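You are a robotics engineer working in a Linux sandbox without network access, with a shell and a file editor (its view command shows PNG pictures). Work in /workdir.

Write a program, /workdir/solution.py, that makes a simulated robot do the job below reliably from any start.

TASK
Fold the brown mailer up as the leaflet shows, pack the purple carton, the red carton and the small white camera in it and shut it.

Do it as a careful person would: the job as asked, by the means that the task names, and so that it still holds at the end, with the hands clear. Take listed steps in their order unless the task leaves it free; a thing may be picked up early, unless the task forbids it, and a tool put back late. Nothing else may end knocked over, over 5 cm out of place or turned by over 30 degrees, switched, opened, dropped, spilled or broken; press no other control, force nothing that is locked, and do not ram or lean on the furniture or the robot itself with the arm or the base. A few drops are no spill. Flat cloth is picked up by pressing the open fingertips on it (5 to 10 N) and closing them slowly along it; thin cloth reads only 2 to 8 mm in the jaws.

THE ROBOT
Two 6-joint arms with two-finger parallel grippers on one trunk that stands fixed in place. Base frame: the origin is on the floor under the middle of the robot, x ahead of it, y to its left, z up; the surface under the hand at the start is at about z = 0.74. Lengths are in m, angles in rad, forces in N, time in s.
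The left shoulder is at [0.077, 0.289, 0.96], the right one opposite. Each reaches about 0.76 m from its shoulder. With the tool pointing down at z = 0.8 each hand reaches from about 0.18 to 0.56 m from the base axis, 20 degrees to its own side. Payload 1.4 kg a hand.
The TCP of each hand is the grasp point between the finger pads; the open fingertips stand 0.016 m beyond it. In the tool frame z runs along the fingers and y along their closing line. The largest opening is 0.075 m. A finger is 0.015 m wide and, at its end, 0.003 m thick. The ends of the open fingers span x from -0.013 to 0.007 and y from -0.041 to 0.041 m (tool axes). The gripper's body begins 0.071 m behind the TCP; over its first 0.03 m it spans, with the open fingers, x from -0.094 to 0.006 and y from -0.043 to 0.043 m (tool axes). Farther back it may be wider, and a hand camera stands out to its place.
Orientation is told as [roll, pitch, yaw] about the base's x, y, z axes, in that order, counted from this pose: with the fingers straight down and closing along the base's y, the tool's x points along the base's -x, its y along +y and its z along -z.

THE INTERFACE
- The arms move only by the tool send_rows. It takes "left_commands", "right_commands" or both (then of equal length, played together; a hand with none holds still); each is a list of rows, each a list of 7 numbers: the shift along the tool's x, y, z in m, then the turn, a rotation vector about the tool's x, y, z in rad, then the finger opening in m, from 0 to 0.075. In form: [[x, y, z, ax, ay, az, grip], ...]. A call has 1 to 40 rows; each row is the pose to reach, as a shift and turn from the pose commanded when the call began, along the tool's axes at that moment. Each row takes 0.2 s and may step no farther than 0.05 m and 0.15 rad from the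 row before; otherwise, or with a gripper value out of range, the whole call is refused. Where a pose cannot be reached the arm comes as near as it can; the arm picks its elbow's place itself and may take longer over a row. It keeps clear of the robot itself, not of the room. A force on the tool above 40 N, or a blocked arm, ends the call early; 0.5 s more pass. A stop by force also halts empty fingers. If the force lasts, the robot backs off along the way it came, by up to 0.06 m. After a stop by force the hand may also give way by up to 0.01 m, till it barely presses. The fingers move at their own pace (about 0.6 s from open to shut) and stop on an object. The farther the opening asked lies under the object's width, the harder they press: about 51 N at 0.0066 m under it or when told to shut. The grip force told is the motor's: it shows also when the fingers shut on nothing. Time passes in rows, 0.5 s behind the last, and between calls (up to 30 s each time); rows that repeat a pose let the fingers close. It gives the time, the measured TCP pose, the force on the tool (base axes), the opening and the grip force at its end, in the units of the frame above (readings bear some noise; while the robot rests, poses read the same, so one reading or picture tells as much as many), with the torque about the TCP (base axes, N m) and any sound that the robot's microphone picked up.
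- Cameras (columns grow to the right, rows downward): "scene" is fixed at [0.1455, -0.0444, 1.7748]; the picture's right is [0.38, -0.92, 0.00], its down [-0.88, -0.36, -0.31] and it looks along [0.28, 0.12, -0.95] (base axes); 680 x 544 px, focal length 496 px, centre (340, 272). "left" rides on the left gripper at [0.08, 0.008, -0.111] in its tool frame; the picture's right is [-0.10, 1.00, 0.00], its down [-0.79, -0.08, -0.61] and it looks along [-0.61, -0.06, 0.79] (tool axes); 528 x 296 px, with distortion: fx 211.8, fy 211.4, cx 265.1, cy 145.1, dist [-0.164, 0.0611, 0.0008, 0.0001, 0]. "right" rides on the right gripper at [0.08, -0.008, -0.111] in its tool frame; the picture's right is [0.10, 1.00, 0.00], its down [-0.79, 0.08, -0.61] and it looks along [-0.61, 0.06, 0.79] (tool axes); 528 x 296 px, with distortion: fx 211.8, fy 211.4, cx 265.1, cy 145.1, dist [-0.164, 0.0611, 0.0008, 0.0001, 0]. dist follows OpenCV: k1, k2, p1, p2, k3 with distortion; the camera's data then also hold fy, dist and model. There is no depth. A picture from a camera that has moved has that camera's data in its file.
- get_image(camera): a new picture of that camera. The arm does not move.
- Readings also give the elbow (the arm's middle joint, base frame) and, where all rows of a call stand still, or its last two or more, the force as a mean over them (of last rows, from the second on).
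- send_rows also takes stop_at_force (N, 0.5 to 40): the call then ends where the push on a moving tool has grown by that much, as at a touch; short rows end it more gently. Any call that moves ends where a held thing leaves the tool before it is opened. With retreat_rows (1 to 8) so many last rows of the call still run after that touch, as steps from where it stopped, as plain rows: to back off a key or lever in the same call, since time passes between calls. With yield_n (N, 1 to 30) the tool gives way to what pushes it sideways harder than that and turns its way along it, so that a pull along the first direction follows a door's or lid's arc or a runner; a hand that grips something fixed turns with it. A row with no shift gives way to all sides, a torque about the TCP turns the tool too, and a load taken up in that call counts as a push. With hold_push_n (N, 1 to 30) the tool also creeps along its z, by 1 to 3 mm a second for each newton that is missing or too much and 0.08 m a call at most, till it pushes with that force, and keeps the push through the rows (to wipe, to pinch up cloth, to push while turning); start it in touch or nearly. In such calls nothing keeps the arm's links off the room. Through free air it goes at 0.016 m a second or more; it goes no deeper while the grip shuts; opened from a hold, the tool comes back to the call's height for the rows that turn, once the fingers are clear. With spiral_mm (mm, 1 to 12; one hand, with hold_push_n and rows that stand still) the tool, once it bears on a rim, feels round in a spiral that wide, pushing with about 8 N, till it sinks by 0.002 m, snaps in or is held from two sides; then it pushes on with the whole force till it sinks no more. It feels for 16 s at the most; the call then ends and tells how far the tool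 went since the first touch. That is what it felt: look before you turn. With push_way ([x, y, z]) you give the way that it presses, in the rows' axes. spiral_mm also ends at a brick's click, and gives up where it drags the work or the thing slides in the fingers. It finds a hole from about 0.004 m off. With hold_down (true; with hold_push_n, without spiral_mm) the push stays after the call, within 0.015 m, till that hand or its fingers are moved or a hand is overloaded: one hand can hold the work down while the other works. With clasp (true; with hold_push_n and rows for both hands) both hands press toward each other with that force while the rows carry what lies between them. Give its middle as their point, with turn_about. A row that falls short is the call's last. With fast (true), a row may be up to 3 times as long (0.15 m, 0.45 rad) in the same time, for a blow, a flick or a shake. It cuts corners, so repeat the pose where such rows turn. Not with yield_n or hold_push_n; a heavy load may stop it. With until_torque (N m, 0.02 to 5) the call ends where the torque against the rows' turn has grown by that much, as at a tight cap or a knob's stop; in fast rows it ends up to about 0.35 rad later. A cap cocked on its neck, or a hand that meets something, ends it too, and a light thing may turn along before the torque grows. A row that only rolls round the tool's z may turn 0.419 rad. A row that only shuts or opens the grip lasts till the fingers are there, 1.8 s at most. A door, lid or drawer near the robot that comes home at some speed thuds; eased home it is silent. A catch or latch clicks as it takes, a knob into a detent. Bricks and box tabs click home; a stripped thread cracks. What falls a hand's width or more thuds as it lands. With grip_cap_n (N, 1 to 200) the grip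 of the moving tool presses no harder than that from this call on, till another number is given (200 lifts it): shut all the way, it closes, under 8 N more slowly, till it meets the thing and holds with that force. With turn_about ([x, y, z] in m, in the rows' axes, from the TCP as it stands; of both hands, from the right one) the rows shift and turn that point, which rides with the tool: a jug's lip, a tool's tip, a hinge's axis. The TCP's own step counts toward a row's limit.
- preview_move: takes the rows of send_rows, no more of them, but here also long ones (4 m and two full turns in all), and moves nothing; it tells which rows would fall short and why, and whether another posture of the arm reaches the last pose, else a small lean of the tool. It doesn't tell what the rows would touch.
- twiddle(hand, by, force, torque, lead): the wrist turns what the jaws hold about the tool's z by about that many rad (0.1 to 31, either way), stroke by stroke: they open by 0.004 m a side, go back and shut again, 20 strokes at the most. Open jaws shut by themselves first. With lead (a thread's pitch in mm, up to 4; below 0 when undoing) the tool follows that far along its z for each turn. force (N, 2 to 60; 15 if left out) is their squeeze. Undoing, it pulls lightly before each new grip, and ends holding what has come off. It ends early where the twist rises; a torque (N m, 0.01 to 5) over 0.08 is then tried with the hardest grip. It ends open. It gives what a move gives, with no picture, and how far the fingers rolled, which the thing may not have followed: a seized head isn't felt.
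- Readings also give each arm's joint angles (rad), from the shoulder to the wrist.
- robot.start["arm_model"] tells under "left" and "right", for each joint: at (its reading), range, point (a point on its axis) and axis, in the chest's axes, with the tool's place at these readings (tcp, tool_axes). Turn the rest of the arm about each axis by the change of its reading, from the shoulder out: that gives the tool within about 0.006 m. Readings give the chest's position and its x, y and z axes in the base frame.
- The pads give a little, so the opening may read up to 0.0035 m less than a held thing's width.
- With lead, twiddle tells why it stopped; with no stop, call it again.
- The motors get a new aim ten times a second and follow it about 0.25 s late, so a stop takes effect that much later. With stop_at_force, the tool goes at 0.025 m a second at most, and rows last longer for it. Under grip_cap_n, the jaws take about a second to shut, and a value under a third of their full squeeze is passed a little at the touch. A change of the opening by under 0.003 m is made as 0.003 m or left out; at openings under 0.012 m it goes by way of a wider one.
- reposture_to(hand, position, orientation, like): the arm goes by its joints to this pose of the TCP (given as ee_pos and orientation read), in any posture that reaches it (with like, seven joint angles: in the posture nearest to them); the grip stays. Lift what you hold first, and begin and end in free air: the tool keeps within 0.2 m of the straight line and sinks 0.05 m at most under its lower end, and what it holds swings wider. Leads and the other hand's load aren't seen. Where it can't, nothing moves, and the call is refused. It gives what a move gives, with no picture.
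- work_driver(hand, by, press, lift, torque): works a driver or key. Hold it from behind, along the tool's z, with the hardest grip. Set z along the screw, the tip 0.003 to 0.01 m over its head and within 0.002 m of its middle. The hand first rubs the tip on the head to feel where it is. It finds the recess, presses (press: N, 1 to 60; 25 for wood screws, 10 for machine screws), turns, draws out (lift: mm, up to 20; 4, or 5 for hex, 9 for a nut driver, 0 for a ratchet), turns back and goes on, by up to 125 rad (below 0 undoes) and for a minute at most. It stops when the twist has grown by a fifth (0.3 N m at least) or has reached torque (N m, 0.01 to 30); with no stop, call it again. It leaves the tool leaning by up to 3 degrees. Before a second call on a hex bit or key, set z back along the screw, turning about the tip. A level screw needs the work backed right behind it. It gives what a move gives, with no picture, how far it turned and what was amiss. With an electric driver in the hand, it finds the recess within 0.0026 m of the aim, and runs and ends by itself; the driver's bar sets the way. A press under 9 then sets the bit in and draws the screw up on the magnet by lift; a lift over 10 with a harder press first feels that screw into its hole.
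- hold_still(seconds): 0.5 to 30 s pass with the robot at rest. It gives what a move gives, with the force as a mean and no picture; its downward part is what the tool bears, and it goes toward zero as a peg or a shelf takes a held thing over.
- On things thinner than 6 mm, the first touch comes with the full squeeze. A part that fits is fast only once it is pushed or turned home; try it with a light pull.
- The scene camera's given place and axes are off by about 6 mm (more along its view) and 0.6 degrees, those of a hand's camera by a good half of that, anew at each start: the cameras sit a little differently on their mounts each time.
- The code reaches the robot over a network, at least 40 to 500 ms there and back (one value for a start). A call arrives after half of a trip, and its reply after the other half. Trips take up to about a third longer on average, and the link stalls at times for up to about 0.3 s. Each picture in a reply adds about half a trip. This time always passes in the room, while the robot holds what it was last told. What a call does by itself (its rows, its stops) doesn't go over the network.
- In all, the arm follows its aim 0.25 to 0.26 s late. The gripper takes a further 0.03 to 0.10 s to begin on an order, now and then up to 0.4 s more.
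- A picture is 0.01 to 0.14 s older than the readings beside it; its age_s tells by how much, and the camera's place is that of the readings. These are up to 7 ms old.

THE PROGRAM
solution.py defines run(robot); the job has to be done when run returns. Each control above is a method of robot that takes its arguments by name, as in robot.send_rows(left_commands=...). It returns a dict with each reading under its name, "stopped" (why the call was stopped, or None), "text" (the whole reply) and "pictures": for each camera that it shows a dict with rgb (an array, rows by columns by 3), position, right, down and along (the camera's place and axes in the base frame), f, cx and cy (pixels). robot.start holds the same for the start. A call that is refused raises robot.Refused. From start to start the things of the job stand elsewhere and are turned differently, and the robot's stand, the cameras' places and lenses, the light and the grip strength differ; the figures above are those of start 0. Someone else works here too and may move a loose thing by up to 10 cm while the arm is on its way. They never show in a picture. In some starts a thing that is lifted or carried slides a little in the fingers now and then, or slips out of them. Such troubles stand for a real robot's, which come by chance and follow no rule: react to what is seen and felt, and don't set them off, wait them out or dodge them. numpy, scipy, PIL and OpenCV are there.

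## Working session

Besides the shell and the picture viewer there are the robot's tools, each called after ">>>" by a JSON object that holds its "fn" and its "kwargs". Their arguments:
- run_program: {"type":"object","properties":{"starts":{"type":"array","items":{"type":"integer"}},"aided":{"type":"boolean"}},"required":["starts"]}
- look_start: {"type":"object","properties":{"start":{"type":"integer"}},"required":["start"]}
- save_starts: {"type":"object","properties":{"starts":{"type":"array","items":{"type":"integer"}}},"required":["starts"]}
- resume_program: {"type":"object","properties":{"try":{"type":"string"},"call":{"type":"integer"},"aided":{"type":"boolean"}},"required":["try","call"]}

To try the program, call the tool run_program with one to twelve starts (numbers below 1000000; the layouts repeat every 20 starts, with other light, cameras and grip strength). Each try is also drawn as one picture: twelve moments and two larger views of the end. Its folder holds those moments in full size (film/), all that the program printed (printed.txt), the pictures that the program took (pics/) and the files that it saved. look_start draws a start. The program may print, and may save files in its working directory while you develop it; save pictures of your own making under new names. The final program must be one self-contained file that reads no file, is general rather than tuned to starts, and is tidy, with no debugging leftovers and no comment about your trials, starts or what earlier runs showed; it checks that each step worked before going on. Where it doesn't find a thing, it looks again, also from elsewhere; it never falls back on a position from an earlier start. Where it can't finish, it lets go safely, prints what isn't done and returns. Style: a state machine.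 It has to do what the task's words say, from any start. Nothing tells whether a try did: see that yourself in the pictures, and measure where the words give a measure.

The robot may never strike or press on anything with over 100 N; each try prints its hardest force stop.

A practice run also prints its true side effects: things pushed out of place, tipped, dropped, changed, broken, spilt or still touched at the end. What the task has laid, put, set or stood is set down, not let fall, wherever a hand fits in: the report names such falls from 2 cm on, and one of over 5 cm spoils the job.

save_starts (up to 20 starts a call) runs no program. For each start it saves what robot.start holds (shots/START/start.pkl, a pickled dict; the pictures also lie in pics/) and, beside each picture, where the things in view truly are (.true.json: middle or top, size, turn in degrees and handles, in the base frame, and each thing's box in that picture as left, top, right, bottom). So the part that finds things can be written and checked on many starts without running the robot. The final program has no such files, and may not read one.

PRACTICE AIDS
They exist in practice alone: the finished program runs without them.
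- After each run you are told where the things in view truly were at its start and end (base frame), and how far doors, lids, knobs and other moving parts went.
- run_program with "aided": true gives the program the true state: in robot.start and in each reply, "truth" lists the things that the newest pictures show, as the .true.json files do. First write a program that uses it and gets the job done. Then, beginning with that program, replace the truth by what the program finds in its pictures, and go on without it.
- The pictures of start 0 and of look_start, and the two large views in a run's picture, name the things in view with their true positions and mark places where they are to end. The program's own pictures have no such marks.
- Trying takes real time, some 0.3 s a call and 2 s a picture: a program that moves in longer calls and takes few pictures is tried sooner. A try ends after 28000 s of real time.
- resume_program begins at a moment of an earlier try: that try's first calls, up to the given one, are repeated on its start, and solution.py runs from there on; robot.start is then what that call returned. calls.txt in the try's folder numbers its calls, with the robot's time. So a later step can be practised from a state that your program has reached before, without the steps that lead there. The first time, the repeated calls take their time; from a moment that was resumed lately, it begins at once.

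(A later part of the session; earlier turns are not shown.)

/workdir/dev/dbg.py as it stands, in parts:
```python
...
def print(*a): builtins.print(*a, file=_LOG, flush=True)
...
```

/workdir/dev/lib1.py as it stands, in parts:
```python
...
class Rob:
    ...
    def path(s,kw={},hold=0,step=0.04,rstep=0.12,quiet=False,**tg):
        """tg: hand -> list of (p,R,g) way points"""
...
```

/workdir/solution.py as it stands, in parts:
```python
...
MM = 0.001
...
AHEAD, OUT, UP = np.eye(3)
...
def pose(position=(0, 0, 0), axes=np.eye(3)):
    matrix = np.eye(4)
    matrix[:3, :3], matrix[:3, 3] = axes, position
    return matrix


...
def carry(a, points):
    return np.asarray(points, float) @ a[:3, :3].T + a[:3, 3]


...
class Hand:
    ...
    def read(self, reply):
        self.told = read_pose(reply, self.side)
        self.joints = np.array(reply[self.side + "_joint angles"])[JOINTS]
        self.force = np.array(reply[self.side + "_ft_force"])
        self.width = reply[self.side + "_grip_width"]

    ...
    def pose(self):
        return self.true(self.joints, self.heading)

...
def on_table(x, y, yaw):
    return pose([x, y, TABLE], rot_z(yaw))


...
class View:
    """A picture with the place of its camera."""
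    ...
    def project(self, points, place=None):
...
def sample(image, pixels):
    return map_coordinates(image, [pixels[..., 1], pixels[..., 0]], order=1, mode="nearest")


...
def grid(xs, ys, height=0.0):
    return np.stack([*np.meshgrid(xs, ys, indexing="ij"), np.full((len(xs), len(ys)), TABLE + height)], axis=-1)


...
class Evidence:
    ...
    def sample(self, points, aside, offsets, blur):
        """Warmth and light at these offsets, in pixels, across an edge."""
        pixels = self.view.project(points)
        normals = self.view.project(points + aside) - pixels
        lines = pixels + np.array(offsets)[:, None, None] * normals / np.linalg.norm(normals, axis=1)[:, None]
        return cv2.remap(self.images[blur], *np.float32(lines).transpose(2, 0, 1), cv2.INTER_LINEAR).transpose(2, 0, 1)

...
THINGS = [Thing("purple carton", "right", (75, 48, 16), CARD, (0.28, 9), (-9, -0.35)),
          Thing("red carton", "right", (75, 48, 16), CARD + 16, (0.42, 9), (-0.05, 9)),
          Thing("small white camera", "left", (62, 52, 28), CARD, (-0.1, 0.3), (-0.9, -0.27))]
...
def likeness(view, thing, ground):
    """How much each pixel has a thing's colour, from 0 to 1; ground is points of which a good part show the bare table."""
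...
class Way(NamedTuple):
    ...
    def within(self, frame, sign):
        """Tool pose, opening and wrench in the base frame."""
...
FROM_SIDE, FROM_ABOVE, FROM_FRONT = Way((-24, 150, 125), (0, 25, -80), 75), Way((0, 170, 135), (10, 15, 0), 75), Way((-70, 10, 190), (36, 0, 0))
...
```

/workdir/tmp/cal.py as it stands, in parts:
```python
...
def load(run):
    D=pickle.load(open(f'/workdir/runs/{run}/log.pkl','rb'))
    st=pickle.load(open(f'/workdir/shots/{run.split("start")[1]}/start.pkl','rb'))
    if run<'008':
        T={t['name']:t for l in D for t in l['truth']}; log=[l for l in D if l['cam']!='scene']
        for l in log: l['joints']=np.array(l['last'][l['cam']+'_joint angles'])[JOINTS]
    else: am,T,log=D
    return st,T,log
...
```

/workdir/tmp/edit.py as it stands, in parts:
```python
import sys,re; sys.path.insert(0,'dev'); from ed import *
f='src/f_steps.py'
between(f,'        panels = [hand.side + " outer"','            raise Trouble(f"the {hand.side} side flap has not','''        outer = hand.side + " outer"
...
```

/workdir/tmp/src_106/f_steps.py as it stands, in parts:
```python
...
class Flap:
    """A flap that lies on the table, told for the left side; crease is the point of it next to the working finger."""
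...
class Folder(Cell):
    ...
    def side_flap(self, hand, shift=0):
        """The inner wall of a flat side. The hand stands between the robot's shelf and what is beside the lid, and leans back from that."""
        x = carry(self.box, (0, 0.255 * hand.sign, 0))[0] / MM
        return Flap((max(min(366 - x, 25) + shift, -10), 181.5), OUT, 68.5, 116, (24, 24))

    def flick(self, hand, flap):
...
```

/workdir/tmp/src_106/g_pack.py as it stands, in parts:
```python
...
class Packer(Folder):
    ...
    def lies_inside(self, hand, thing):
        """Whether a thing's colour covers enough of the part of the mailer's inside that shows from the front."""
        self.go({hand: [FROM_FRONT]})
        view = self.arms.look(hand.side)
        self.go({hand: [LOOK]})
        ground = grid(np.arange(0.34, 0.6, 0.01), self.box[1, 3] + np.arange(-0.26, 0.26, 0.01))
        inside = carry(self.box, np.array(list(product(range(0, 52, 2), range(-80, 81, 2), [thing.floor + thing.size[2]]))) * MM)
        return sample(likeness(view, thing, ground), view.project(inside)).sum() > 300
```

View /workdir/tmp/a.png

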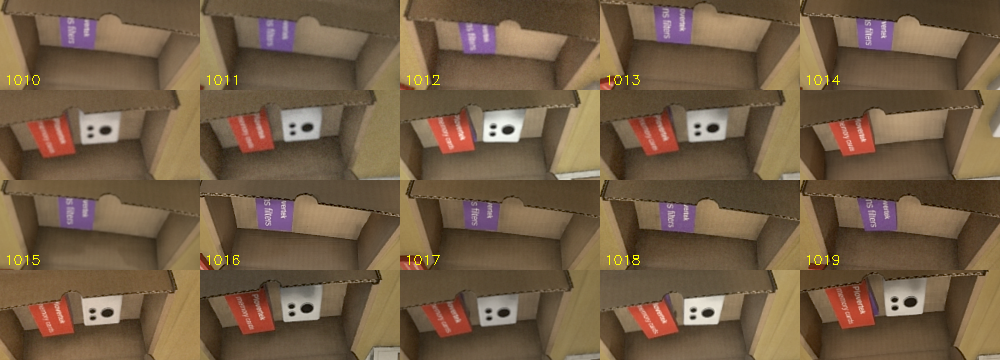

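```bash
cd /workdir; python3 - <<'E'
import cv2,numpy as np
d='runs/107_start1016/pics/'
ims=[cv2.imread(d+n+'.png') for n in ('155_right','356_right','362_right','376_right')]
ims=[(255*(im/255.)**.8).astype(np.uint8) for im in ims]
cv2.imwrite('tmp/b.png',np.vstack([np.hstack(ims[:2]),np.hstack(ims[2:])]))
E
cat src/b_arms.py; sed -n '/^class View/,/^def /p' src/d_calib.py; cat dev/dbg.py | head -80; cat dev/go.py dev/e39.py
```

```text
# ---------------------------------------------------------------- arms

FRICTION = np.array([0.005, 0.014, 0.010, 0.008, 0.008, 0.009])     # a motor trails its command by this
PLAY = np.array([0.0026, 0.0005, 0.0007, 0.0019, 0.0024, 0.0017])   # and the joint its motor by this
STIFFNESS = np.array([80, 80, 80, 10, 10, 10]) / 1.1                # of the joints, in N m per rad
CAMERA_ARM = np.array([*product((72, 102), (-20, 20), (-136, -106)), *product((0, 25, 50), (-12, 12), (-140, -125))]) * MM


def off_shelf(tool):
    """How far a hand's camera is from the shelf that the arms stand on."""
    x, _, z = carry(tool, CAMERA_ARM).T
    return np.hypot(np.maximum(x - 0.17, 0), np.maximum(z - 0.855, 0)).min()


class Step(NamedTuple):
    """One row of a move."""

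    command: np.ndarray
    aim: np.ndarray
    heading: np.ndarray
    grip: float
    push: np.ndarray
    leg: int            # the way point that it leads to


class Hand:
    """One arm, with what is known of the errors in its readings and of its friction."""

    def __init__(self, side, start):
        self.side, self.sign = side, SIDES[side]
        self.chain = Chain(start["arm_model"][side], np.array([0, 0, 0.96]))
        self.offset = np.zeros(6)       # true joint angles less their readings
        self.mount = np.zeros(6)        # error of the camera's given place
        self.heading = np.zeros(6)      # the way each joint last moved
        self.trim = np.zeros(6)         # what is added to the command of joints that have stuck short
        self.grip = 0.075
        self.push = np.zeros(6)         # the force and torque that the tool is told to exert
        self.read(start)
        self.command, self.aim = self.told, self.joints

    def read(self, reply):
        self.told = read_pose(reply, self.side)
        self.joints = np.array(reply[self.side + "_joint angles"])[JOINTS]
        self.force = np.array(reply[self.side + "_ft_force"])
        self.width = reply[self.side + "_grip_width"]

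    def restart(self):
        """The command is now where the hand stands."""
        self.command, self.aim, self.heading, self.push = self.told, self.joints, np.zeros(6), np.zeros(6)

    def bend(self, joints, heading):
        """What play, and the hand's weight on the wrist, add to the motors' angles."""
        frames = self.chain.links(joints)
        weight_at = 0.55 * carry(frames[4], self.chain.points[5]) + 0.45 * carry(frames[5] @ self.chain.tool, [-0.03, 0, -0.1])
        lever = weight_at - carry(frames[3], self.chain.points[3])
        torque = np.cross(lever, [0, 0, -15.0]) @ frames[3, :3, :3] @ self.chain.axes[3]
        return np.array([0, 0, 0, 0.011 * torque, 0, 0]) - PLAY * heading

    def true(self, joints, heading):
        return self.chain.forward(joints + self.bend(joints, heading) + self.offset)

    @property
    def pose(self):
        return self.true(self.joints, self.heading)

    @property
    def goal(self):
        return self.true(self.aim, self.heading)

    def reaches(self, target):
        q = self.chain.solve(target, self.aim)
        return q is not None and self.chain.margin(q - self.offset) > 0.08 and q[2] > 0.48      # the elbow is not yet straight

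    def plan(self, targets):
        """Joint aims and commands for way points; a command leads its aim by the friction and the push."""
        heading, steps = self.heading, []
        before = self.aim + self.bend(self.aim, heading) + self.offset
        for target, opening, push, leg in targets:
            q = self.chain.solve(target, before)
            if q is None or self.chain.margin(q - self.offset) < 0.04:
                raise Trouble(f"the {self.side} hand cannot reach {target[:3, 3].round(3)}")
            heading = np.clip(heading + (q - before) / 0.002, -1, 1)
            aim, before = q - self.offset - self.bend(q, heading), q
            give = self.chain.jacobian(q)[1].T @ push / STIFFNESS
            for share in np.linspace(1, 0, 21):
                command = self.chain.forward(aim + FRICTION * heading + self.trim + share * give)
                if off_shelf(command) > 0.003:
                    break
            steps.append(Step(command, aim, heading, opening, push, leg))
        return steps


class Arms:
    """Moves the hands along true poses in the base frame."""

    def __init__(self, robot):
        self.robot = robot
        self.hands = {side: Hand(side, robot.start) for side in SIDES}
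        self.reply = robot.start
        self.clicks = 0

    def take(self, reply):
        self.reply = reply
        self.clicks += str(reply.get("heard")).count("click")
        for hand in self.hands.values():
            hand.read(reply)
        return reply

    def anchor(self, hand, command=None):
        """Make the commanded pose a known one: the one given, or else where the hand stands."""
        if command is None:
            hand.restart()
        else:
            hand.command = command
        angles = Rotation.from_matrix(hand.command[:3, :3] @ DOWN).as_euler("xyz")
        try:
            self.take(self.robot.reposture_to(hand=hand.side, position=hand.command[:3, 3].tolist(), orientation=angles.tolist(),
                                              like=np.insert(hand.joints, 2, 0).tolist()))
        except self.robot.Refused:
            hand.restart()

    @staticmethod
    def rows(paths, speed):
        """For each hand, the true pose, opening, push and way point number of every row."""
        last = {hand: (hand.goal, hand.grip, hand.push) for hand in paths}
        rows = {hand: [] for hand in paths}
        for leg in range(max(len(path) for path in paths.values())):
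            ends = {hand: path[min(leg, len(path) - 1)] for hand, path in paths.items()}
            spans = {hand: gap(last[hand][0], ends[hand][0]) for hand in paths}
            count = max(max(np.linalg.norm(span[:3]) / (0.2 * speed), np.linalg.norm(span[3:]) / min(0.13, 1.5 * speed))
                        for span in spans.values())
            count = max(count, *(np.linalg.norm(ends[hand][2] - last[hand][2]) / 4 for hand in paths))
            count = max(1, int(np.ceil(count - 0.02)))
            for hand, span in spans.items():
                (start, opening, push), end = last[hand], ends[hand]
                rows[hand] += [(start @ nudge(span * f), opening + f * (end[1] - opening), push + f * (end[2] - push), leg)
                               for f in np.arange(1, count + 1) / count]
            last = ends
        return rows

    def move(self, paths, speed=0.2, rest=0, carrying=False, **options):
        """paths: hand -> list of (pose, opening, push). A move that is stopped is taken up again, unless that recurs."""
        bumps = 0
        for _ in range(5):
            pressing = {hand: [(hand.goal, hand.grip, hand.push)] for hand in self.hands.values() if hand.push.any()}
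            plans = self.within_limits({hand: hand.plan(rows) for hand, rows in self.rows(paths, speed).items()})
            stopped, leg = self.play({hand: plan + plan[-1:] * rest for hand, plan in plans.items()}, options)
            if not stopped:
                return
            if "left the tool" not in stopped:      # card that gives way in the jaws is taken for a loss
                bumps += 1
            elif carrying:
                raise Trouble("a thing has slipped out of the fingers")
            if bumps > 1:
                break
            paths = {**pressing, **{hand: path[min(leg, len(path) - 1):] for hand, path in paths.items()}}
        raise Trouble(f"a move was {stopped}")

    def play(self, plans, options):
        """Send the rows. Returns why they were stopped, if they were, and on the way to which way point."""
        for first in range(0, len(next(iter(plans.values()))), 40):
            parts = {hand: plan[first:first + 40] for hand, plan in plans.items()}
            commands = {hand.side + "_commands": [[*gap(hand.command, step.command).tolist(), float(np.clip(step.grip, 0, 0.075))]
                                                  for step in part] for hand, part in parts.items()}
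            reply = self.take(self.robot.send_rows(**commands, **options))
            short = next((f"cut short at {reply[key]}" for key in reply if "out of reach" in key), None)
            stopped = reply["stopped"] or short
            row = re.search(r"row (\d+)", stopped or "")
            for hand, part in parts.items():
                done = [Step(hand.command, hand.aim, hand.heading, hand.grip, hand.push, part[0].leg), *part]
                index = min(int(row[1]), len(part)) if row else len(part)
                hand.command, hand.aim, hand.heading, hand.grip, hand.push, _ = done[index - (stopped is short is not None)]
            if reply["stopped"]:
                for hand in self.hands.values():
                    self.anchor(hand)
            elif short:
                for hand in plans:
                    self.anchor(hand, hand.command)
            if stopped:
                return stopped, done[index].leg
        return None, None

    def settle(self, hand, target):
        """Bring a hand in free air to a pose, opening and push more closely than the joints' friction lets one move."""
        self.move({hand: [target]}, 0.06)
        for _ in range(3):
            if np.linalg.norm(gap(hand.pose, target[0])[:3]) < 0.002:
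                break
            short = hand.aim - hand.joints
            hand.aim, hand.trim = hand.joints, np.where(short * hand.heading > 0, hand.trim + short, 0)
            self.move({hand: [target]}, 0.06)
        hand.trim = np.zeros(6)

    def look(self, camera):
        return View(self.robot.get_image(camera=camera)["pictures"][camera], self.hands.get(camera))

    @staticmethod
    def within_limits(plans):
        """Split the rows that step farther than a row may."""
        result = {hand: [] for hand in plans}
        before = {hand: hand.command for hand in plans}
        for steps in zip(*plans.values()):
            spans = [gap(before[hand], step.command) for hand, step in zip(plans, steps)]
            count = 1 + int(max(max(np.linalg.norm(s[:3]) / 0.049, np.linalg.norm(s[3:]) / 0.148) for s in spans))
            for hand, step, span in zip(plans, steps, spans):
                result[hand] += [step._replace(command=before[hand] @ nudge(span * (i + 1) / count)) for i in range(count)]
                before[hand] = step.command
        return result
class View:
    """A picture with the place of its camera."""

    def __init__(self, picture, hand=None):
        self.rgb, self.hand = picture["rgb"], hand
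        self.focal = np.array([picture["f"], picture.get("fy", picture["f"])])
        self.centre = np.array([picture["cx"], picture["cy"]])
        self.dist = np.array(picture.get("dist", np.zeros(5)))
        u, _, v = np.linalg.svd(np.array([picture["right"], picture["down"], picture["along"]]).T)
        self.given = pose(picture["position"], u @ v)
        if hand:
            self.joints, self.width = hand.joints + hand.bend(hand.joints, hand.heading), hand.width
            self.seat = inverse(hand.chain.forward(hand.joints)) @ self.given
        self.place = self.expected()
        logs = np.log(cv2.GaussianBlur(self.rgb.astype(np.float32), (0, 0), 0.8) + 4)
        self.light = logs.mean(axis=2)
        self.warmth = logs @ np.float32([1, -1.5, 0.5])     # higher on card than on the table, in light and shade
        self.yellow = logs[..., 0] - logs[..., 2]
        self.free = ~self.own_gripper()

    def expected(self):
        if not self.hand:
            return self.given
        return self.hand.chain.forward(self.joints + self.hand.offset) @ self.seat @ nudge(self.hand.mount)

    def project(self, points, place=None):
        local = carry(inverse(self.place if place is None else place), points)
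        depth = np.maximum(local[..., 2], 1e-3)
        x, y = local[..., 0] / depth, local[..., 1] / depth
        k1, k2, p1, p2, _ = self.dist
        r2 = np.minimum(x * x + y * y, 9.0)
        scale = 1 + k1 * r2 + k2 * r2 * r2
        flat = np.stack([x * scale + 2 * p1 * x * y + p2 * (r2 + 2 * x * x),
                         y * scale + p1 * (r2 + 2 * y * y) + 2 * p2 * x * y], axis=-1)
        return np.clip(flat * self.focal + self.centre, -5000, 5000)

    def shows(self, pixels):
        """Which of these pixels are in the picture and not on the camera's own gripper."""
        seen = np.all((pixels > 6) & (pixels < np.array(self.free.shape[::-1]) - 6), axis=-1)
        seen[seen] = self.free[pixels[seen, 1].astype(int), pixels[seen, 0].astype(int)]
        return seen

    def own_gripper(self):
        """Mask of the pixels that the camera's own gripper covers."""
        mask = np.zeros(self.rgb.shape[:2], np.uint8)
        if self.hand:
            for sign in (1, -1):
                finger = np.array([(7, 0, 16), (7, 3, 16), (-8, 0, 16), (7, 0, -70), (7, 27, -60), (-94, 0, -60),
                                   (-94, 25, -60), (7, 27, -75)]) * MM
                pixels = self.project((finger + [0, self.width / 2, 0]) * [1, sign, 1], self.seat @ nudge(self.hand.mount))
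                cv2.fillConvexPoly(mask, cv2.convexHull(pixels.astype(np.int32)), 1)
            mask[222:, 130:400] = 1
            mask = cv2.dilate(mask, np.ones((17, 17), np.uint8))
        return mask > 0


def sample(image, pixels):


# ---------------------------------------------------------------- development only
import builtins, pickle, sys
np.set_printoptions(precision=4, suppress=True, linewidth=200)
_LOG = open('out.txt', 'w')
def print(*a): builtins.print(*a, file=_LOG, flush=True)
RESUME = None; STOP = None; FROM = None; VIEWS = ((200, 35),); SETUP = dict(box=(.402, .002, 0)); QUIET = False; TRACE = True; LAYOUT = None; HOOK = None
class Counted:
    def __init__(s, robot): s._r = robot; s.n = 0; s.start = robot.start; s.Refused = robot.Refused
    def __getattr__(s, k):
        f = getattr(s._r, k)
        def call(**a):
            s.n += 1; r = f(**a)
            if r.get('stopped') or any('out of reach' in k for k in r): print('   ** STOP', s.n, str(r.get('stopped') or [r[k] for k in r if 'out of reach' in k])[:110])
            if r.get('heard'): print('   heard', r['heard'])
            return r
        return call
def I(v): return '[' + ' '.join('%.0f' % x for x in v) + ']'
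def short(n): return n.replace('brown mailer ', '').replace('left ', 'l').replace('right ', 'r').replace('front ear', 'FE').replace('back ear', 'BE').replace('wall top', 'T').replace(' wall', '').replace('lid wing', 'W').replace(' ', '')
_fit = fit_mailer
def fit_mailer(pictures, box, angles, sought, reach):
    r = _fit(pictures, box, angles, sought, reach)
    if not reach: print('  see flap', I([r[1][n] for n in sought]), 'q%.2f' % r[2])
    return r
class Dev(Job):
    looks = []; state = ''
    def __init__(s, robot):
        s.rep = type(robot).__name__ == 'Rep'; s.tr = {}; s.tbox = None; s.at = None; s.old = {}; s.tag = ('sight', ()); s.moves = []
        if not s.rep: robot = Counted(robot)
        if RESUME and not s.rep: robot.start = dict(robot.start, **RESUME['start']); robot.n = RESUME['n']
        super().__init__(robot); s.robot = robot
        if not s.rep: s.arms.look = lambda cam: s.shoot(s.arms.hands[cam], *s.tag)
        if RESUME and not s.rep:
            H = s.arms.hands; s.at = RESUME['name']; s.__dict__.update(RESUME['cell']); w = RESUME['who']
            for h in s.both: h.__dict__.update(RESUME[h.side])
            s.worker, s.first, s.second = (H.get(w[k]) for k in ('worker', 'first', 'second')); s.waiting = THINGS[3 - w['waiting']:]; s.arms.clicks = w['clicks']; s.locked = {H[k] for k in w.get('locked', [k for k in H if s.angles.get(k + ' outer', 0) > 85])}; s.creased = {H[k] for k in w.get('creased', [h.side for h in s.locked])}
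            s.pinned = w['pinned'] and Pin(H[w['pinned'][0]], Way(*w['pinned'][1]), w['pinned'][2]); s.held = w['held'] and Way(*w['held']); s.failed = w['failed'] and getattr(s, w['failed'])
    def ck(s, name):
        plain = lambda v: isinstance(v, (np.ndarray, dict, float, int, str, type(None)))
        who = dict({k: getattr(s, k) and getattr(s, k).side for k in ('worker', 'first', 'second')}, waiting=len(s.waiting), clicks=s.arms.clicks, locked=[h.side for h in s.locked], creased=[h.side for h in s.creased], held=s.held and tuple(s.held),
                   failed=s.failed and s.failed.__name__, pinned=s.pinned and (s.pinned.hand.side, tuple(s.pinned.way), s.pinned.frame))
        st = dict(name=name, n=s.robot.n, who=who, start={k: v for k, v in {**s.robot.start, **s.arms.reply}.items() if k not in ('pictures', 'text')}, cell={k: v for k, v in s.__dict__.items() if plain(v) and k not in ('at', 'rep')})
        for h in s.both: st[h.side] = {k: v for k, v in h.__dict__.items() if plain(v)}
        pickle.dump(st, open(f'ck_{name}.pkl', 'wb')); print('CK', name, s.robot.n, 't=%.0f' % s.arms.reply['t'])
    def truebox(s): m = s.tr['brown mailer']; return on_table(*m['centre'][:2], (m['yaw'] + 90) * DEG)
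    def seen(s): return s.box0 @ inverse(s.tbox) @ s.truebox()
    def news(s):
        if s.rep: return s.robot.report()
        for t in s.arms.reply.get('truth') or []: s.tr[t['name'].replace('brown mailer ', '')] = t
        now = {short(k): '%.0f' % t['now'] for k, t in s.tr.items() if 'now' in t}; m = s.tr.get('brown mailer'); out = []
            if abs(float(v) - float(s.old.get(k, 0))) >= 2: out.append(f'{k}={v}'); s.old[k] = v
        for k, t in s.tr.items():
            if (k == 'brown mailer' or k in [x.name for x in THINGS]) and 'yaw' in t:
                p = np.r_[np.array(t['centre']) * 1000, t['yaw'], t.get('tilt') or 0]; d = p - s.old.setdefault('@' + k, p)
                if np.abs(d).max() >= 3:
                    s.old['@' + k] = p; out.append(('box' if t is m else k.split()[-2][:3] + k.split()[-1][:3] if ' ' in k else k) + '+' + I(d))
        return ' '.join(out)
    def tab(s, h):
        T = s.tr
        if s.rep or h.side + ' wall top' not in T: return ''
        t, i, o = (T[h.side + ' ' + n]['now'] for n in ('wall top', 'inner wall', 'outer wall')); return 'T%.1f v%.1f' % (t, 103.5 + 71 * np.cos(o * DEG) + 7 * np.cos((o + t) * DEG) + 71.5 * np.cos((o + t + i) * DEG))
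    def go(s, ways, speed=0.2, frame=None, **opts):
        f = sys._getframe(1)
        while f.f_code.co_name in ('work', 'go', 'press', 'hold'): f = f.f_back
        try: return Job.go(s, ways, speed, frame, **opts)
        finally:
            who = f.f_code.co_name; news = s.news(); h = next(iter(ways)); w = Way(*ways[h][-1]); fr = frame[h] if isinstance(frame, dict) else s.box if frame is None else frame
            if who not in ('see', 'find', 'locate', 'survey') or news:
                err = carry(inverse(fr) @ h.pose, [0, h.sign * w.finger * h.width / 2, .016]) / MM * [1, h.sign, 1] - w.tip
                print('   ', who, getattr(s.robot, 'n', 0), h.side[0] + I(w.tip), 'e' + I(err), 'w%.1f F%.0f' % (h.width / MM, h.force[2]), s.tab(h) if who == 'lock_side' else '', news)
    def shoot(s, hand, tag, names=()):
        r = s.robot.get_image(camera=hand.side); T = {t['name'].replace('brown mailer ', ''): t for t in r.get('truth') or []}; s.tr.update(T)
        plain = lambda h: {k: (v.copy() if isinstance(v, np.ndarray) else v) for k, v in h.__dict__.items() if k != 'chain'}
        s.looks.append(dict(n=s.robot.n, cam=hand.side, tag=tag, state=s.state, names=names, hands={h.side: plain(h) for h in s.both}, truth=dict(s.tr), seen=list(T), box=s.box, angles=dict(s.angles), box0=getattr(s, 'box0', None), tbox=s.tbox))
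        pickle.dump((s.robot.start['arm_model'], s.looks), open('looks.pkl', 'wb'))
        return View(r['pictures'][hand.side], hand)
    def tangle(s, n):
        if s.rep: return 90 if s.state == 'walls_held' else s.robot.angles()[n]
def run(robot):
    c = Dev(robot); state = c.locate
    if c.at:
        state = getattr(c, c.state)
        for h in c.both:
            if not h.push.any(): c.arms.anchor(h, h.command)
    if FROM:
        c.box = c.robot.base(); c.lane = c.box[1, 3]; c.first, c.second = c.both; c.angles = {n: a for n, a in c.robot.angles().items() if a}; c.go({h: [LOOK] for h in c.both}); state = getattr(c, FROM)
    try: c.run(state); builtins.print('END', c.state)
    except StopIteration: pass
    except Exception: import traceback; print('TROUBLE', traceback.format_exc()); builtins.print('BUG', traceback.format_exc()[-250:])
STOP='move_out'
```

View /workdir/tmp/b.png

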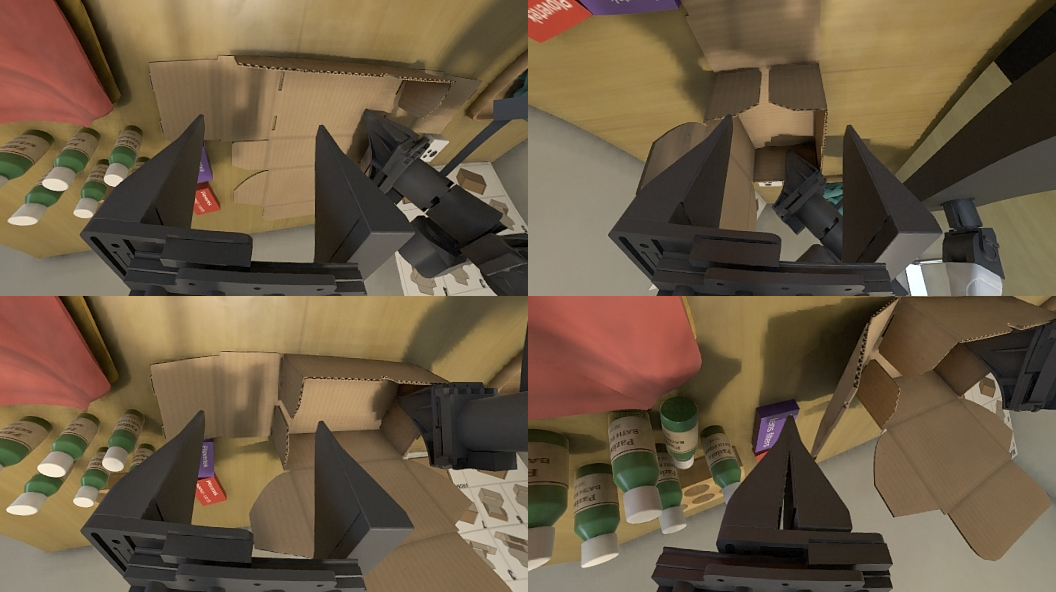

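```bash
cd /workdir; python3 - <<'E'
import sys,glob,cv2,json,numpy as np
for r in ('103','104','106','107'):
  for d in sorted(glob.glob('/workdir/runs/%s*'%r)):
    P=sorted(glob.glob(d+'/pics/*.png'),key=lambda p:int(p.split('/')[-1].split('_')[0]))
    F=[p for p in P if json.load(open(p[:-3]+'json'))['along'][2]>-.40 and json.load(open(p[:-3]+'json'))['position'][2]>.96]
    rgb=cv2.imread(F[-1])[...,::-1]
    logs=np.log(cv2.GaussianBlur(rgb.astype(np.float32),(0,0),.8)+4)
    w=logs@np.float32([1,-1.5,.5]); y=logs[...,0]-logs[...,2]; L=logs.mean(2)
    def m(a,b,c,e): return '%5.2f %5.2f %4.2f'%tuple(np.median(x[a:b,c:e]) for x in (w,y,L))
    yy=y[22:52,255:320]
    print(d[-13:],'cam',m(25,50,262,288),'|floor',m(25,40,303,312),'|wall',m(65,80,250,300),'|table',m(10,60,400,440),'|pct',np.percentile(yy,(2,20,80)).round(2))
E
for d in runs/106*; do grep -o "[lr]T=[0-9]*" $d/out.txt | awk -F= '{a[$1]=$2} END{printf "%s %s; ", a["lT"], a["rT"]}'; done; sed -n '/^def usual/,/^$/p' src/d_calib.py; grep -n "lies_inside" -A6 dev/dbg.py
```

```text
s/103_start32 cam -0.00  0.15 5.17 |floor  0.05  0.61 4.50 |wall  0.05  0.64 4.23 |table -0.10  0.82 4.61 |pct [0.14 0.15 0.62]
s/103_start37 cam  0.04  0.19 4.93 |floor  0.09  0.66 4.20 |wall  0.10  0.73 3.91 |table -0.05  0.89 4.37 |pct [0.17 0.19 0.66]
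s/103_start38 cam -0.01  0.07 5.10 |floor  0.03  0.52 4.28 |wall  0.04  0.45 4.29 |table -0.09  0.68 4.57 |pct [0.05 0.06 0.52]
s/103_start39 cam  0.00  0.10 5.07 |floor  0.04  0.52 4.37 |wall  0.06  0.66 4.10 |table -0.09  0.78 4.51 |pct [0.09 0.1  0.52]
s/103_start40 cam -0.02  0.10 4.93 |floor  0.02  0.55 4.23 |wall  0.03  0.61 3.99 |table -0.11  0.78 4.41 |pct [0.09 0.1  0.55]
s/103_start41 cam  0.01  0.06 5.36 |floor  0.05  0.48 4.61 |wall  0.07  0.58 4.26 |table -0.08  0.72 4.77 |pct [0.05 0.06 0.48]
s/104_start42 cam -0.01  0.11 5.38 |floor  0.05  0.56 4.73 |wall  0.06  0.62 4.57 |table -0.08  0.79 4.91 |pct [0.05 0.1  0.57]
s/104_start43 cam -0.02  0.06 5.13 |floor  0.03  0.49 4.45 |wall  0.05  0.57 4.16 |table -0.10  0.73 4.62 |pct [0.05 0.06 0.51]
s/104_start44 cam  0.00  0.09 5.14 |floor  0.04  0.51 4.57 |wall  0.06  0.63 4.18 |table -0.08  0.77 4.70 |pct [0.08 0.09 0.51]
s/104_start45 cam  0.03  0.12 4.94 |floor  0.08  0.57 4.12 |wall  0.09  0.67 3.88 |table -0.05  0.80 4.27 |pct [0.11 0.12 0.58]
s/104_start46 cam -0.00 -0.00 5.49 |floor  0.01  0.42 4.91 |wall  0.07  0.53 4.54 |table -0.13  0.66 5.01 |pct [-0.01 -0.    0.43]
s/106_start47 cam -0.02  0.02 5.11 |floor  0.02  0.46 4.33 |wall  0.03  0.59 3.90 |table -0.11  0.70 4.44 |pct [0.02 0.02 0.46]
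s/106_start48 cam  0.02  0.13 5.18 |floor  0.06  0.56 4.42 |wall  0.09  0.67 4.08 |table -0.06  0.79 4.56 |pct [0.12 0.13 0.56]
s/106_start49 cam -0.01  0.05 5.47 |floor  0.03  0.52 4.76 |wall  0.09  0.66 4.24 |table -0.12  0.81 4.75 |pct [0.04 0.05 0.53]
s/106_start50 cam  0.02  0.09 5.15 |floor  0.07  0.53 4.46 |wall  0.08  0.65 4.02 |table -0.06  0.77 4.63 |pct [0.08 0.09 0.53]
s/106_start51 cam -0.01  0.07 5.14 |floor  0.03  0.50 4.43 |wall  0.05  0.59 4.07 |table -0.10  0.73 4.56 |pct [0.06 0.07 0.5 ]
s/106_start53 cam -0.02  0.04 5.21 |floor  0.02  0.45 4.46 |wall  0.04  0.58 4.21 |table -0.11  0.73 4.61 |pct [0.03 0.04 0.45]
s/106_start54 cam  0.00  0.12 5.29 |floor  0.04  0.56 4.51 |wall  0.06  0.70 4.14 |table -0.09  0.81 4.62 |pct [0.12 0.12 0.55]
s/106_start56 cam  0.02  0.09 5.26 |floor  0.07  0.52 4.52 |wall  0.10  0.60 4.22 |table -0.06  0.77 4.67 |pct [0.08 0.09 0.52]
107_start1010 cam  0.04  0.16 5.04 |floor  0.08  0.60 4.30 |wall  0.09  0.68 4.08 |table -0.04  0.82 4.51 |pct [0.14 0.16 0.61]
107_start1011 cam -0.01  0.02 5.07 |floor  0.04  0.44 4.23 |wall  0.04  0.54 4.10 |table -0.09  0.68 4.38 |pct [0.01 0.02 0.45]
107_start1012 cam -0.04  0.04 5.31 |floor  0.01  0.46 4.63 |wall  0.03  0.55 4.30 |table -0.12  0.70 4.78 |pct [0.03 0.03 0.46]
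107_start1013 cam -0.00  0.09 5.09 |floor  0.03  0.52 4.32 |wall  0.06  0.65 4.00 |table -0.10  0.80 4.48 |pct [0.08 0.09 0.52]
107_start1014 cam  0.06  0.57 4.74 |floor  0.06  0.56 4.60 |wall  0.09  0.67 4.13 |table -0.06  0.77 4.60 |pct [0.51 0.55 0.58]
107_start1015 cam  0.05  0.25 5.09 |floor  0.09  0.68 4.29 |wall  0.09  0.79 4.15 |table -0.04  0.91 4.56 |pct [0.23 0.24 0.72]
107_start1016 cam -0.01  0.14 4.84 |floor  0.04  0.60 4.25 |wall  0.05  0.59 3.99 |table -0.10  0.81 4.42 |pct [0.12 0.13 0.6 ]
107_start1017 cam  0.01  0.12 4.77 |floor  0.05  0.55 4.06 |wall  0.05  0.65 3.87 |table -0.09  0.77 4.33 |pct [0.09 0.11 0.57]
107_start1018 cam -0.01  0.13 5.24 |floor  0.04  0.58 4.53 |wall  0.07  0.63 4.11 |table -0.09  0.78 4.65 |pct [0.12 0.13 0.58]
107_start1019 cam  0.02  0.20 4.90 |floor  0.06  0.65 4.25 |wall  0.08  0.76 4.02 |table -0.07  0.92 4.44 |pct [0.18 0.2  0.81]
92 89; 91 90; 89 89; 87 88; 89 89; 90 91; 93 92; 91 90; def usual(view, image, points):
    """The median of an image over those of the points that the view shows."""
    pixels = view.project(points)
    return np.median(sample(image, pixels[view.shows(pixels)]))
```

```bash
cd /workdir; python3 - <<'E'
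import sys; sys.path.insert(0,'dev')
def sub(f,a,b):
    s=open(f).read(); assert s.count(a)==1,(f,a); open(f,'w').write(s.replace(a,b))
sub('src/f_steps.py','''        x = carry(self.box, (0, 0.255 * hand.sign, 0))[0] / MM
        return Flap((max(min(366 - x, 25) + shift, -10), 181.5), OUT, 68.5, 116, (24, 24))
''','''        x, meant = (carry(frame, (0, 0.255 * hand.sign, 0))[0] / MM for frame in (self.box, self.bench))
        nearest = shift / 2 - 16 - np.clip(x - meant, 0, 20)       # the hand does not follow a mailer that has crept ahead
        return Flap((max(min(366 - x, 25) + shift, nearest), 181.5), OUT, 68.5, 116, (24, 24))
''')
sub('src/g_pack.py','''        return sample(likeness(view, thing, ground), view.project(inside)).sum() > 300
''','''        on_card = thing._replace(yellow=np.subtract(thing.yellow, 0.2))     # card is that much paler than the table
        return sample(likeness(view, on_card, ground), view.project(inside)).sum() > 300
''')
E
cat src/*.py > solution.py; python3 -m py_compile solution.py; cp solution.py tmp/solution_108.py
python3 - <<'E'
# offline check of the count on the saved front views
import sys,glob,cv2,json,numpy as np
sys.path.insert(0,'/workdir')
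from solution import *
for r in ('104','106','107'):
  for d in sorted(glob.glob('/workdir/runs/%s*'%r)):
    P=sorted(glob.glob(d+'/pics/*.png'),key=lambda p:int(p.split('/')[-1].split('_')[0]))
    F=[p for p in P if json.load(open(p[:-3]+'json'))['along'][2]>-.40 and json.load(open(p[:-3]+'json'))['position'][2]>.96]
    out=[]
    for p in F[-4:]:
      j=json.load(open(p[:-3]+'json')); j['rgb']=cv2.imread(p)[...,::-1].copy(); v=View(j)
      s=1 if 'left' in p else -1
      tool=FROM_FRONT.within(np.eye(4),s)[0]
      seat=pose((.08,.008*s,-.111),np.array([[-.1*s,1,0],[-.79,-.08*s,-.61],[-.61,-.06*s,.79]]).T)
      box=on_table(.405,.02,0); v.place=box@tool@seat
      ground=grid(np.arange(0.34,0.6,0.01),box[1,3]+np.arange(-0.26,0.26,0.01)); o=[]
      for t in THINGS:
        inside=carry(box,np.array(list(product(range(0,52,2),range(-80,81,2),[t.floor+t.size[2]])))*MM)
        o.append('%d/%d'%tuple(sample(likeness(v,t._replace(yellow=np.subtract(t.yellow,k)),ground),v.project(inside)).sum() for k in (0,.2)))
      out.append(' '.join(o))
    print(d[-4:],' | '.join(out))
E
```

```text
rt42 0/0 0/0 186/0 | 660/619 0/0 412/6 | 0/0 606/648 347/0 | 12/0 563/589 672/427
rt43 0/0 0/0 511/0 | 585/556 0/0 461/5 | 24/8 593/635 419/1 | 62/44 522/554 688/443
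rt44 0/0 0/0 815/0 | 686/667 0/0 649/10 | 2/0 621/665 569/0 | 6/0 644/695 1056/651
rt45 0/0 0/0 208/0 | 676/655 0/0 369/7 | 0/0 629/664 329/0 | 0/0 576/598 672/430
rt46 0/0 0/0 547/0 | 661/632 0/0 481/19 | 19/0 497/520 355/14 | 15/0 590/633 735/483
rt47 0/0 0/0 442/0 | 652/613 0/0 415/8 | 0/0 636/670 361/0 | 0/0 647/697 1039/724
rt48 0/0 0/0 487/0 | 682/663 0/0 593/9 | 12/0 619/670 567/0 | 24/0 597/636 854/532
rt49 0/0 0/0 526/0 | 664/639 0/1 437/15 | 27/0 582/621 439/9 | 13/0 628/674 746/473
rt50 0/0 0/0 467/0 | 685/667 0/0 486/9 | 4/0 622/672 447/0 | 7/0 645/705 1009/654
rt51 0/0 0/0 258/0 | 672/640 0/0 386/7 | 0/0 616/650 351/0 | 0/0 644/681 933/630
rt53 0/0 0/0 446/0 | 601/569 0/0 513/7 | 1/0 579/610 469/0 | 0/0 630/665 917/565
rt54 0/0 0/0 656/0 | 663/635 0/0 797/15 | 1/0 608/663 722/0 | 9/0 619/671 990/582
rt56 0/0 0/0 473/0 | 679/657 0/0 586/9 | 5/0 618/669 569/0 | 3/0 634/670 888/549
1010 0/0 0/0 158/0 | 651/610 0/0 351/6 | 0/0 622/659 287/0 | 2/0 652/698 872/592
1011 0/0 0/0 301/0 | 686/663 0/0 462/9 | 0/0 643/672 365/0 | 0/0 604/634 778/503
1012 0/0 0/0 410/0 | 687/665 0/0 585/12 | 8/0 613/666 514/0 | 41/17 622/662 894/580
1013 0/0 0/0 338/0 | 520/492 0/0 392/6 | 4/0 562/596 448/0 | 9/0 645/690 948/560
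1014 0/0 0/0 350/0 | 681/657 0/0 435/6 | 0/0 611/644 376/0 | 1/0 645/689 410/0
1015 0/0 0/0 303/0 | 672/636 0/0 486/8 | 0/0 630/671 475/0 | 2/0 636/677 955/592
1016 0/0 0/0 140/0 | 691/674 0/0 473/8 | 1/0 637/672 353/0 | 2/0 638/675 792/506
1017 0/0 0/0 200/0 | 668/639 0/0 451/7 | 0/0 586/615 351/0 | 1/0 675/709 891/627
1018 0/0 0/0 180/0 | 679/659 0/0 348/9 | 2/0 640/679 233/0 | 21/11 662/702 881/627
1019 0/0 0/0 667/0 | 691/673 0/0 671/10 | 60/35 610/658 553/5 | 76/57 484/505 622/354
```

```bash
cd /workdir; sed -i 's/view.project(inside)).sum() > 300/view.project(inside)).sum() > 200/' src/g_pack.py; cat src/*.py > solution.py; python3 -m py_compile solution.py; cp solution.py tmp/solution_108.py; grep -n "> 200" solution.py
```

```text
1597:        return sample(likeness(view, on_card, ground), view.project(inside)).sum() > 200
```

>>> {"fn": "run_program", "kwargs": {"starts": [1020,1021,1022,1023,1025,1027,1028,1029,1034,1036]}}

```text
start 1020: the program ran to its end; ended at 872 s after 502 calls; force stops 0; side effects: none; picture: runs/108_start1020/film.png
truly, at the start (base frame, m): brown mailer middle [0.294, 0.017, 0.741], turned -92.0 degrees; purple carton middle [0.467, -0.181, 0.748], turned -108.0 degrees; brown mailer inside top [0.298, 0.017, 0.743], turned -92.0 degrees; red carton middle [0.598, -0.184, 0.748], turned -71.0 degrees; small white camera middle [0.474, 0.261, 0.754], turned -71.0 degrees; folded red t-shirt middle [0.303, -0.358, 0.771], turned -89.0 degrees; brown mailer left front ear middle [0.203, 0.148, 0.741], turned to -0.0 degrees (shut 90.0, open 0.0); brown mailer left outer wall middle [0.299, 0.156, 0.741], turned to 0.0 degrees (shut 90.0, open 0.0); folded yellow t-shirt middle [0.301, -0.355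, 0.75], turned -91.0 degrees; brown mailer front wall middle [0.198, 0.02, 0.741], turned to 0.0 degrees (shut 90.0, open 0.0); brown mailer left wall top middle [0.3, 0.195, 0.741], turned to 0.0 degrees (shut 90.0, open 0.0); travel bottle middle [0.445, -0.386, 0.782], turned -90.0 degrees; brown mailer left inner wall middle [0.301, 0.233, 0.741], turned to 0.0 degrees (shut 90.0, open 0.0); brown mailer left back ear middle [0.394, 0.142, 0.741], turned to 0.0 degrees (shut 90.0, open 0.0); brown mailer back wall middle [0.391, 0.014, 0.741], turned to -0.0 degrees (shut 90.0, open 0.0); travel bottle middle [0.445, -0.328, 0.782], turned -65.0 degrees
truly, at the end (base frame, m): brown mailer right wall top middle [0.4, -0.106, 0.813], turned to 89.9 degrees (shut 90.0, open 0.0); brown mailer left wall top middle [0.407, 0.095, 0.812], turned to 91.0 degrees (shut 90.0, open 0.0); brown mailer right front ear middle [0.366, -0.104, 0.776], turned to 89.5 degrees (shut 90.0, open 0.0); brown mailer right outer wall middle [0.4, -0.109, 0.777], turned to 89.6 degrees (shut 90.0, open 0.0); brown mailer right lid wing middle [0.402, -0.097, 0.784], turned to 91.0 degrees (shut 90.0, open 0.0); brown mailer right inner wall middle [0.4, -0.102, 0.778], turned to 89.6 degrees (shut 90.0, open 0.0); brown mailer left outer wall middle [0.407, 0.098, 0.777], turned to 89.6 degrees (shut 90.0, open 0.0); brown mailer left lid wing middle [0.408, 0.086, 0.784], turned to 91.3 degrees (shut 90.0, open 0.0); brown mailer left inner wall middle [0.407, 0.091, 0.777], turned to 88.4 degrees (shut 90.0, open 0.0); brown mailer lid middle [0.404, -0.005, 0.81], turned to 91.2 degrees (shut 90.0, open 0.0); travel bottle middle [0.445, -0.27, 0.782], turned -115.0 degrees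; brown mailer front wall middle [0.342, -0.003, 0.777], turned to 89.3 degrees (shut 90.0, open 0.0); brown mailer tuck flap middle [0.345, -0.003, 0.776], turned to 88.5 degrees (shut 90.0, open 0.0); travel bottle middle [0.503, -0.27, 0.782], turned -90.0 degrees; brown mailer back wall middle [0.465, -0.007, 0.777], turned to 91.0 degrees (shut 90.0, open 0.0); travel bottle middle [0.445, -0.328, 0.782], turned -65.0 degrees
truly, parts that move: brown mailer left front ear turns from 90 (shut) to 0 (open) degrees: -0 at the start, -3.1 to 164.6 on the way, 89.5 at the end; brown mailer left outer wall turns from 90 (shut) to 0 (open) degrees: 0 at the start, -2.4 to 90.6 on the way, 89.6 at the end; brown mailer front wall turns from 90 (shut) to 0 (open) degrees: 0 at the start, 0 to 136.1 on the way, 89.3 at the end; brown mailer left wall top turns from 90 (shut) to 0 (open) degrees: 0 at the start, -2.7 to 93.6 on the way, 91 at the end; brown mailer left inner wall turns from 90 (shut) to 0 (open) degrees: 0 at the start, 0 to 110.5 on the way, 88.4 at the end; brown mailer left back ear turns from 90 (shut) to 0 (open) degrees: 0 at the start, 0 to 172 on the way, 89.6 at the end; brown mailer back wall turns from 90 (shut) to 0 (open) degrees: -0 at the start, -0 to 92.2 on the way, 91 at the end; brown mailer right outer wall turns from 90 (shut) to 0 (open) degrees: 0 at the start, -0.6 to 90.4 on the way, 89.6 at the end
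The mailer is folded up, packed and shut.

start 1021: the program ran to its end; ended at 876 s after 507 calls; force stops 0; side effects: none; picture: runs/108_start1021/film.png
truly, at the start (base frame, m): brown mailer middle [0.402, 0.128, 0.741], turned -86.0 degrees; purple carton middle [0.52, -0.095, 0.748], turned -90.0 degrees; brown mailer inside top [0.406, 0.128, 0.743], turned -86.0 degrees; red carton middle [0.621, -0.086, 0.748], turned -74.0 degrees; small white camera middle [0.539, 0.371, 0.754], turned -100.0 degrees; brown mailer front wall middle [0.306, 0.121, 0.741], turned to 0.0 degrees (shut 90.0, open 0.0); brown mailer left front ear middle [0.297, 0.248, 0.741], turned to -0.0 degrees (shut 90.0, open 0.0); folded red t-shirt middle [0.353, -0.258, 0.771], turned -89.0 degrees; brown mailer left outer wall middle [0.392, 0.267, 0.741], turned to 0.0 degrees (shut 90.0, open 0.0); brown mailer right front ear middle [0.316, -0.006, 0.741], turned to -0.0 degrees (shut 90.0, open 0.0); folded yellow t-shirt middle [0.351, -0.255, 0.75], turned -91.0 degrees; brown mailer left wall top middle [0.389, 0.305, 0.741], turned to 0.0 degrees (shut 90.0, open 0.0); brown mailer left inner wall middle [0.386, 0.344, 0.741], turned to 0.0 degrees (shut 90.0, open 0.0); brown mailer back wall middle [0.499, 0.135, 0.741], turned to -0.0 degrees (shut 90.0, open 0.0); brown mailer right outer wall middle [0.413, -0.011, 0.741], turned to 0.0 degrees (shut 90.0, open 0.0); travel bottle middle [0.495, -0.286, 0.782], turned -90.0 degrees
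truly, at the end (base frame, m): brown mailer right wall top middle [0.394, -0.097, 0.813], turned to 89.7 degrees (shut 90.0, open 0.0); brown mailer left wall top middle [0.402, 0.103, 0.813], turned to 83.7 degrees (shut 90.0, open 0.0); brown mailer right front ear middle [0.36, -0.096, 0.776], turned to 89.5 degrees (shut 90.0, open 0.0); brown mailer right outer wall middle [0.394, -0.101, 0.777], turned to 89.6 degrees (shut 90.0, open 0.0); brown mailer right lid wing middle [0.396, -0.088, 0.784], turned to 92.4 degrees (shut 90.0, open 0.0); brown mailer left outer wall middle [0.402, 0.106, 0.777], turned to 89.6 degrees (shut 90.0, open 0.0); brown mailer left lid wing middle [0.403, 0.093, 0.784], turned to 92.5 degrees (shut 90.0, open 0.0); brown mailer right inner wall middle [0.395, -0.094, 0.778], turned to 89.7 degrees (shut 90.0, open 0.0); brown mailer left inner wall middle [0.402, 0.099, 0.778], turned to 95.7 degrees (shut 90.0, open 0.0); folded red t-shirt middle [0.353, -0.258, 0.771], turned -89.0 degrees; folded yellow t-shirt middle [0.351, -0.255, 0.75], turned -91.0 degrees; brown mailer lid middle [0.399, 0.003, 0.81], turned to 91.2 degrees (shut 90.0, open 0.0); travel bottle middle [0.495, -0.17, 0.782], turned -115.0 degrees; brown mailer front wall middle [0.336, 0.005, 0.777], turned to 89.3 degrees (shut 90.0, open 0.0); brown mailer tuck flap middle [0.339, 0.005, 0.776], turned to 88.5 degrees (shut 90.0, open 0.0); travel bottle middle [0.495, -0.228, 0.782], turned -65.0 degrees
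truly, parts that move: brown mailer front wall turns from 90 (shut) to 0 (open) degrees: 0 at the start, 0 to 141.5 on the way, 89.3 at the end; brown mailer left front ear turns from 90 (shut) to 0 (open) degrees: -0 at the start, -13.5 to 163.4 on the way, 89.6 at the end; brown mailer left outer wall turns from 90 (shut) to 0 (open) degrees: 0 at the start, 0 to 90.5 on the way, 89.6 at the end; brown mailer right front ear turns from 90 (shut) to 0 (open) degrees: -0 at the start, -13.5 to 165 on the way, 89.5 at the end; brown mailer left wall top turns from 90 (shut) to 0 (open) degrees: 0 at the start, -1.6 to 91.5 on the way, 83.7 at the end; brown mailer left inner wall turns from 90 (shut) to 0 (open) degrees: 0 at the start, 0 to 125.8 on the way, 95.7 at the end; brown mailer back wall turns from 90 (shut) to 0 (open) degrees: -0 at the start, -0 to 92.2 on the way, 91 at the end; brown mailer right outer wall turns from 90 (shut) to 0 (open) degrees: 0 at the start, 0 to 90.4 on the way, 89.6 at the end
The mailer is folded up, packed and shut.

start 1022: the program ran to its end; ended at 1072 s after 558 calls; force stops 0; side effects: none; picture: runs/108_start1022/film.png
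truly, at the start (base frame, m): brown mailer middle [0.278, 0.034, 0.741], turned -96.0 degrees; purple carton middle [0.461, -0.183, 0.748], turned -97.0 degrees; brown mailer inside top [0.281, 0.034, 0.743], turned -96.0 degrees; red carton middle [0.568, -0.168, 0.748], turned -104.0 degrees; small white camera middle [0.47, 0.239, 0.754], turned -75.0 degrees; travel bottle middle [0.445, -0.27, 0.782], turned -115.0 degrees; brown mailer right back ear middle [0.358, -0.103, 0.741], turned to 0.0 degrees (shut 90.0, open 0.0); brown mailer right wall top middle [0.258, -0.142, 0.741], turned to 0.0 degrees (shut 90.0, open 0.0); brown mailer right inner wall middle [0.253, -0.18, 0.741], turned to 0.0 degrees (shut 90.0, open 0.0); brown mailer right outer wall middle [0.262, -0.104, 0.741], turned to 0.0 degrees (shut 90.0, open 0.0); brown mailer right lid wing middle [0.456, -0.105, 0.741], turned to 0.0 degrees (shut 90.0, open 0.0); travel bottle middle [0.503, -0.27, 0.782], turned -90.0 degrees; travel bottle middle [0.445, -0.328, 0.782], turned -65.0 degrees; brown mailer left outer wall middle [0.293, 0.173, 0.741], turned to 0.0 degrees (shut 90.0, open 0.0); brown mailer left wall top middle [0.297, 0.211, 0.741], turned to 0.0 degrees (shut 90.0, open 0.0); brown mailer left back ear middle [0.387, 0.15, 0.741], turned to 0.0 degrees (shut 90.0, open 0.0)
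truly, at the end (base frame, m): brown mailer right wall top middle [0.399, -0.101, 0.813], turned to 88.3 degrees (shut 90.0, open 0.0); brown mailer left wall top middle [0.406, 0.099, 0.813], turned to 89.3 degrees (shut 90.0, open 0.0); brown mailer right outer wall middle [0.398, -0.104, 0.777], turned to 89.6 degrees (shut 90.0, open 0.0); brown mailer right lid wing middle [0.4, -0.093, 0.784], turned to 90.5 degrees (shut 90.0, open 0.0); brown mailer right inner wall middle [0.399, -0.097, 0.778], turned to 91.1 degrees (shut 90.0, open 0.0); brown mailer left outer wall middle [0.406, 0.103, 0.777], turned to 89.6 degrees (shut 90.0, open 0.0); brown mailer left lid wing middle [0.407, 0.089, 0.784], turned to 93.5 degrees (shut 90.0, open 0.0); brown mailer left inner wall middle [0.406, 0.095, 0.778], turned to 90.1 degrees (shut 90.0, open 0.0); brown mailer lid middle [0.402, -0.001, 0.81], turned to 91.2 degrees (shut 90.0, open 0.0); travel bottle middle [0.445, -0.27, 0.782], turned -115.0 degrees; brown mailer front wall middle [0.34, 0.001, 0.777], turned to 89.3 degrees (shut 90.0, open 0.0); brown mailer tuck flap middle [0.343, 0.001, 0.776], turned to 88.5 degrees (shut 90.0, open 0.0); brown mailer back wall middle [0.463, -0.003, 0.777], turned to 91.0 degrees (shut 90.0, open 0.0); travel bottle middle [0.503, -0.27, 0.782], turned -90.0 degrees; travel bottle middle [0.445, -0.328, 0.782], turned -65.0 degrees; folded red t-shirt middle [0.303, -0.358, 0.771], turned -89.0 degrees
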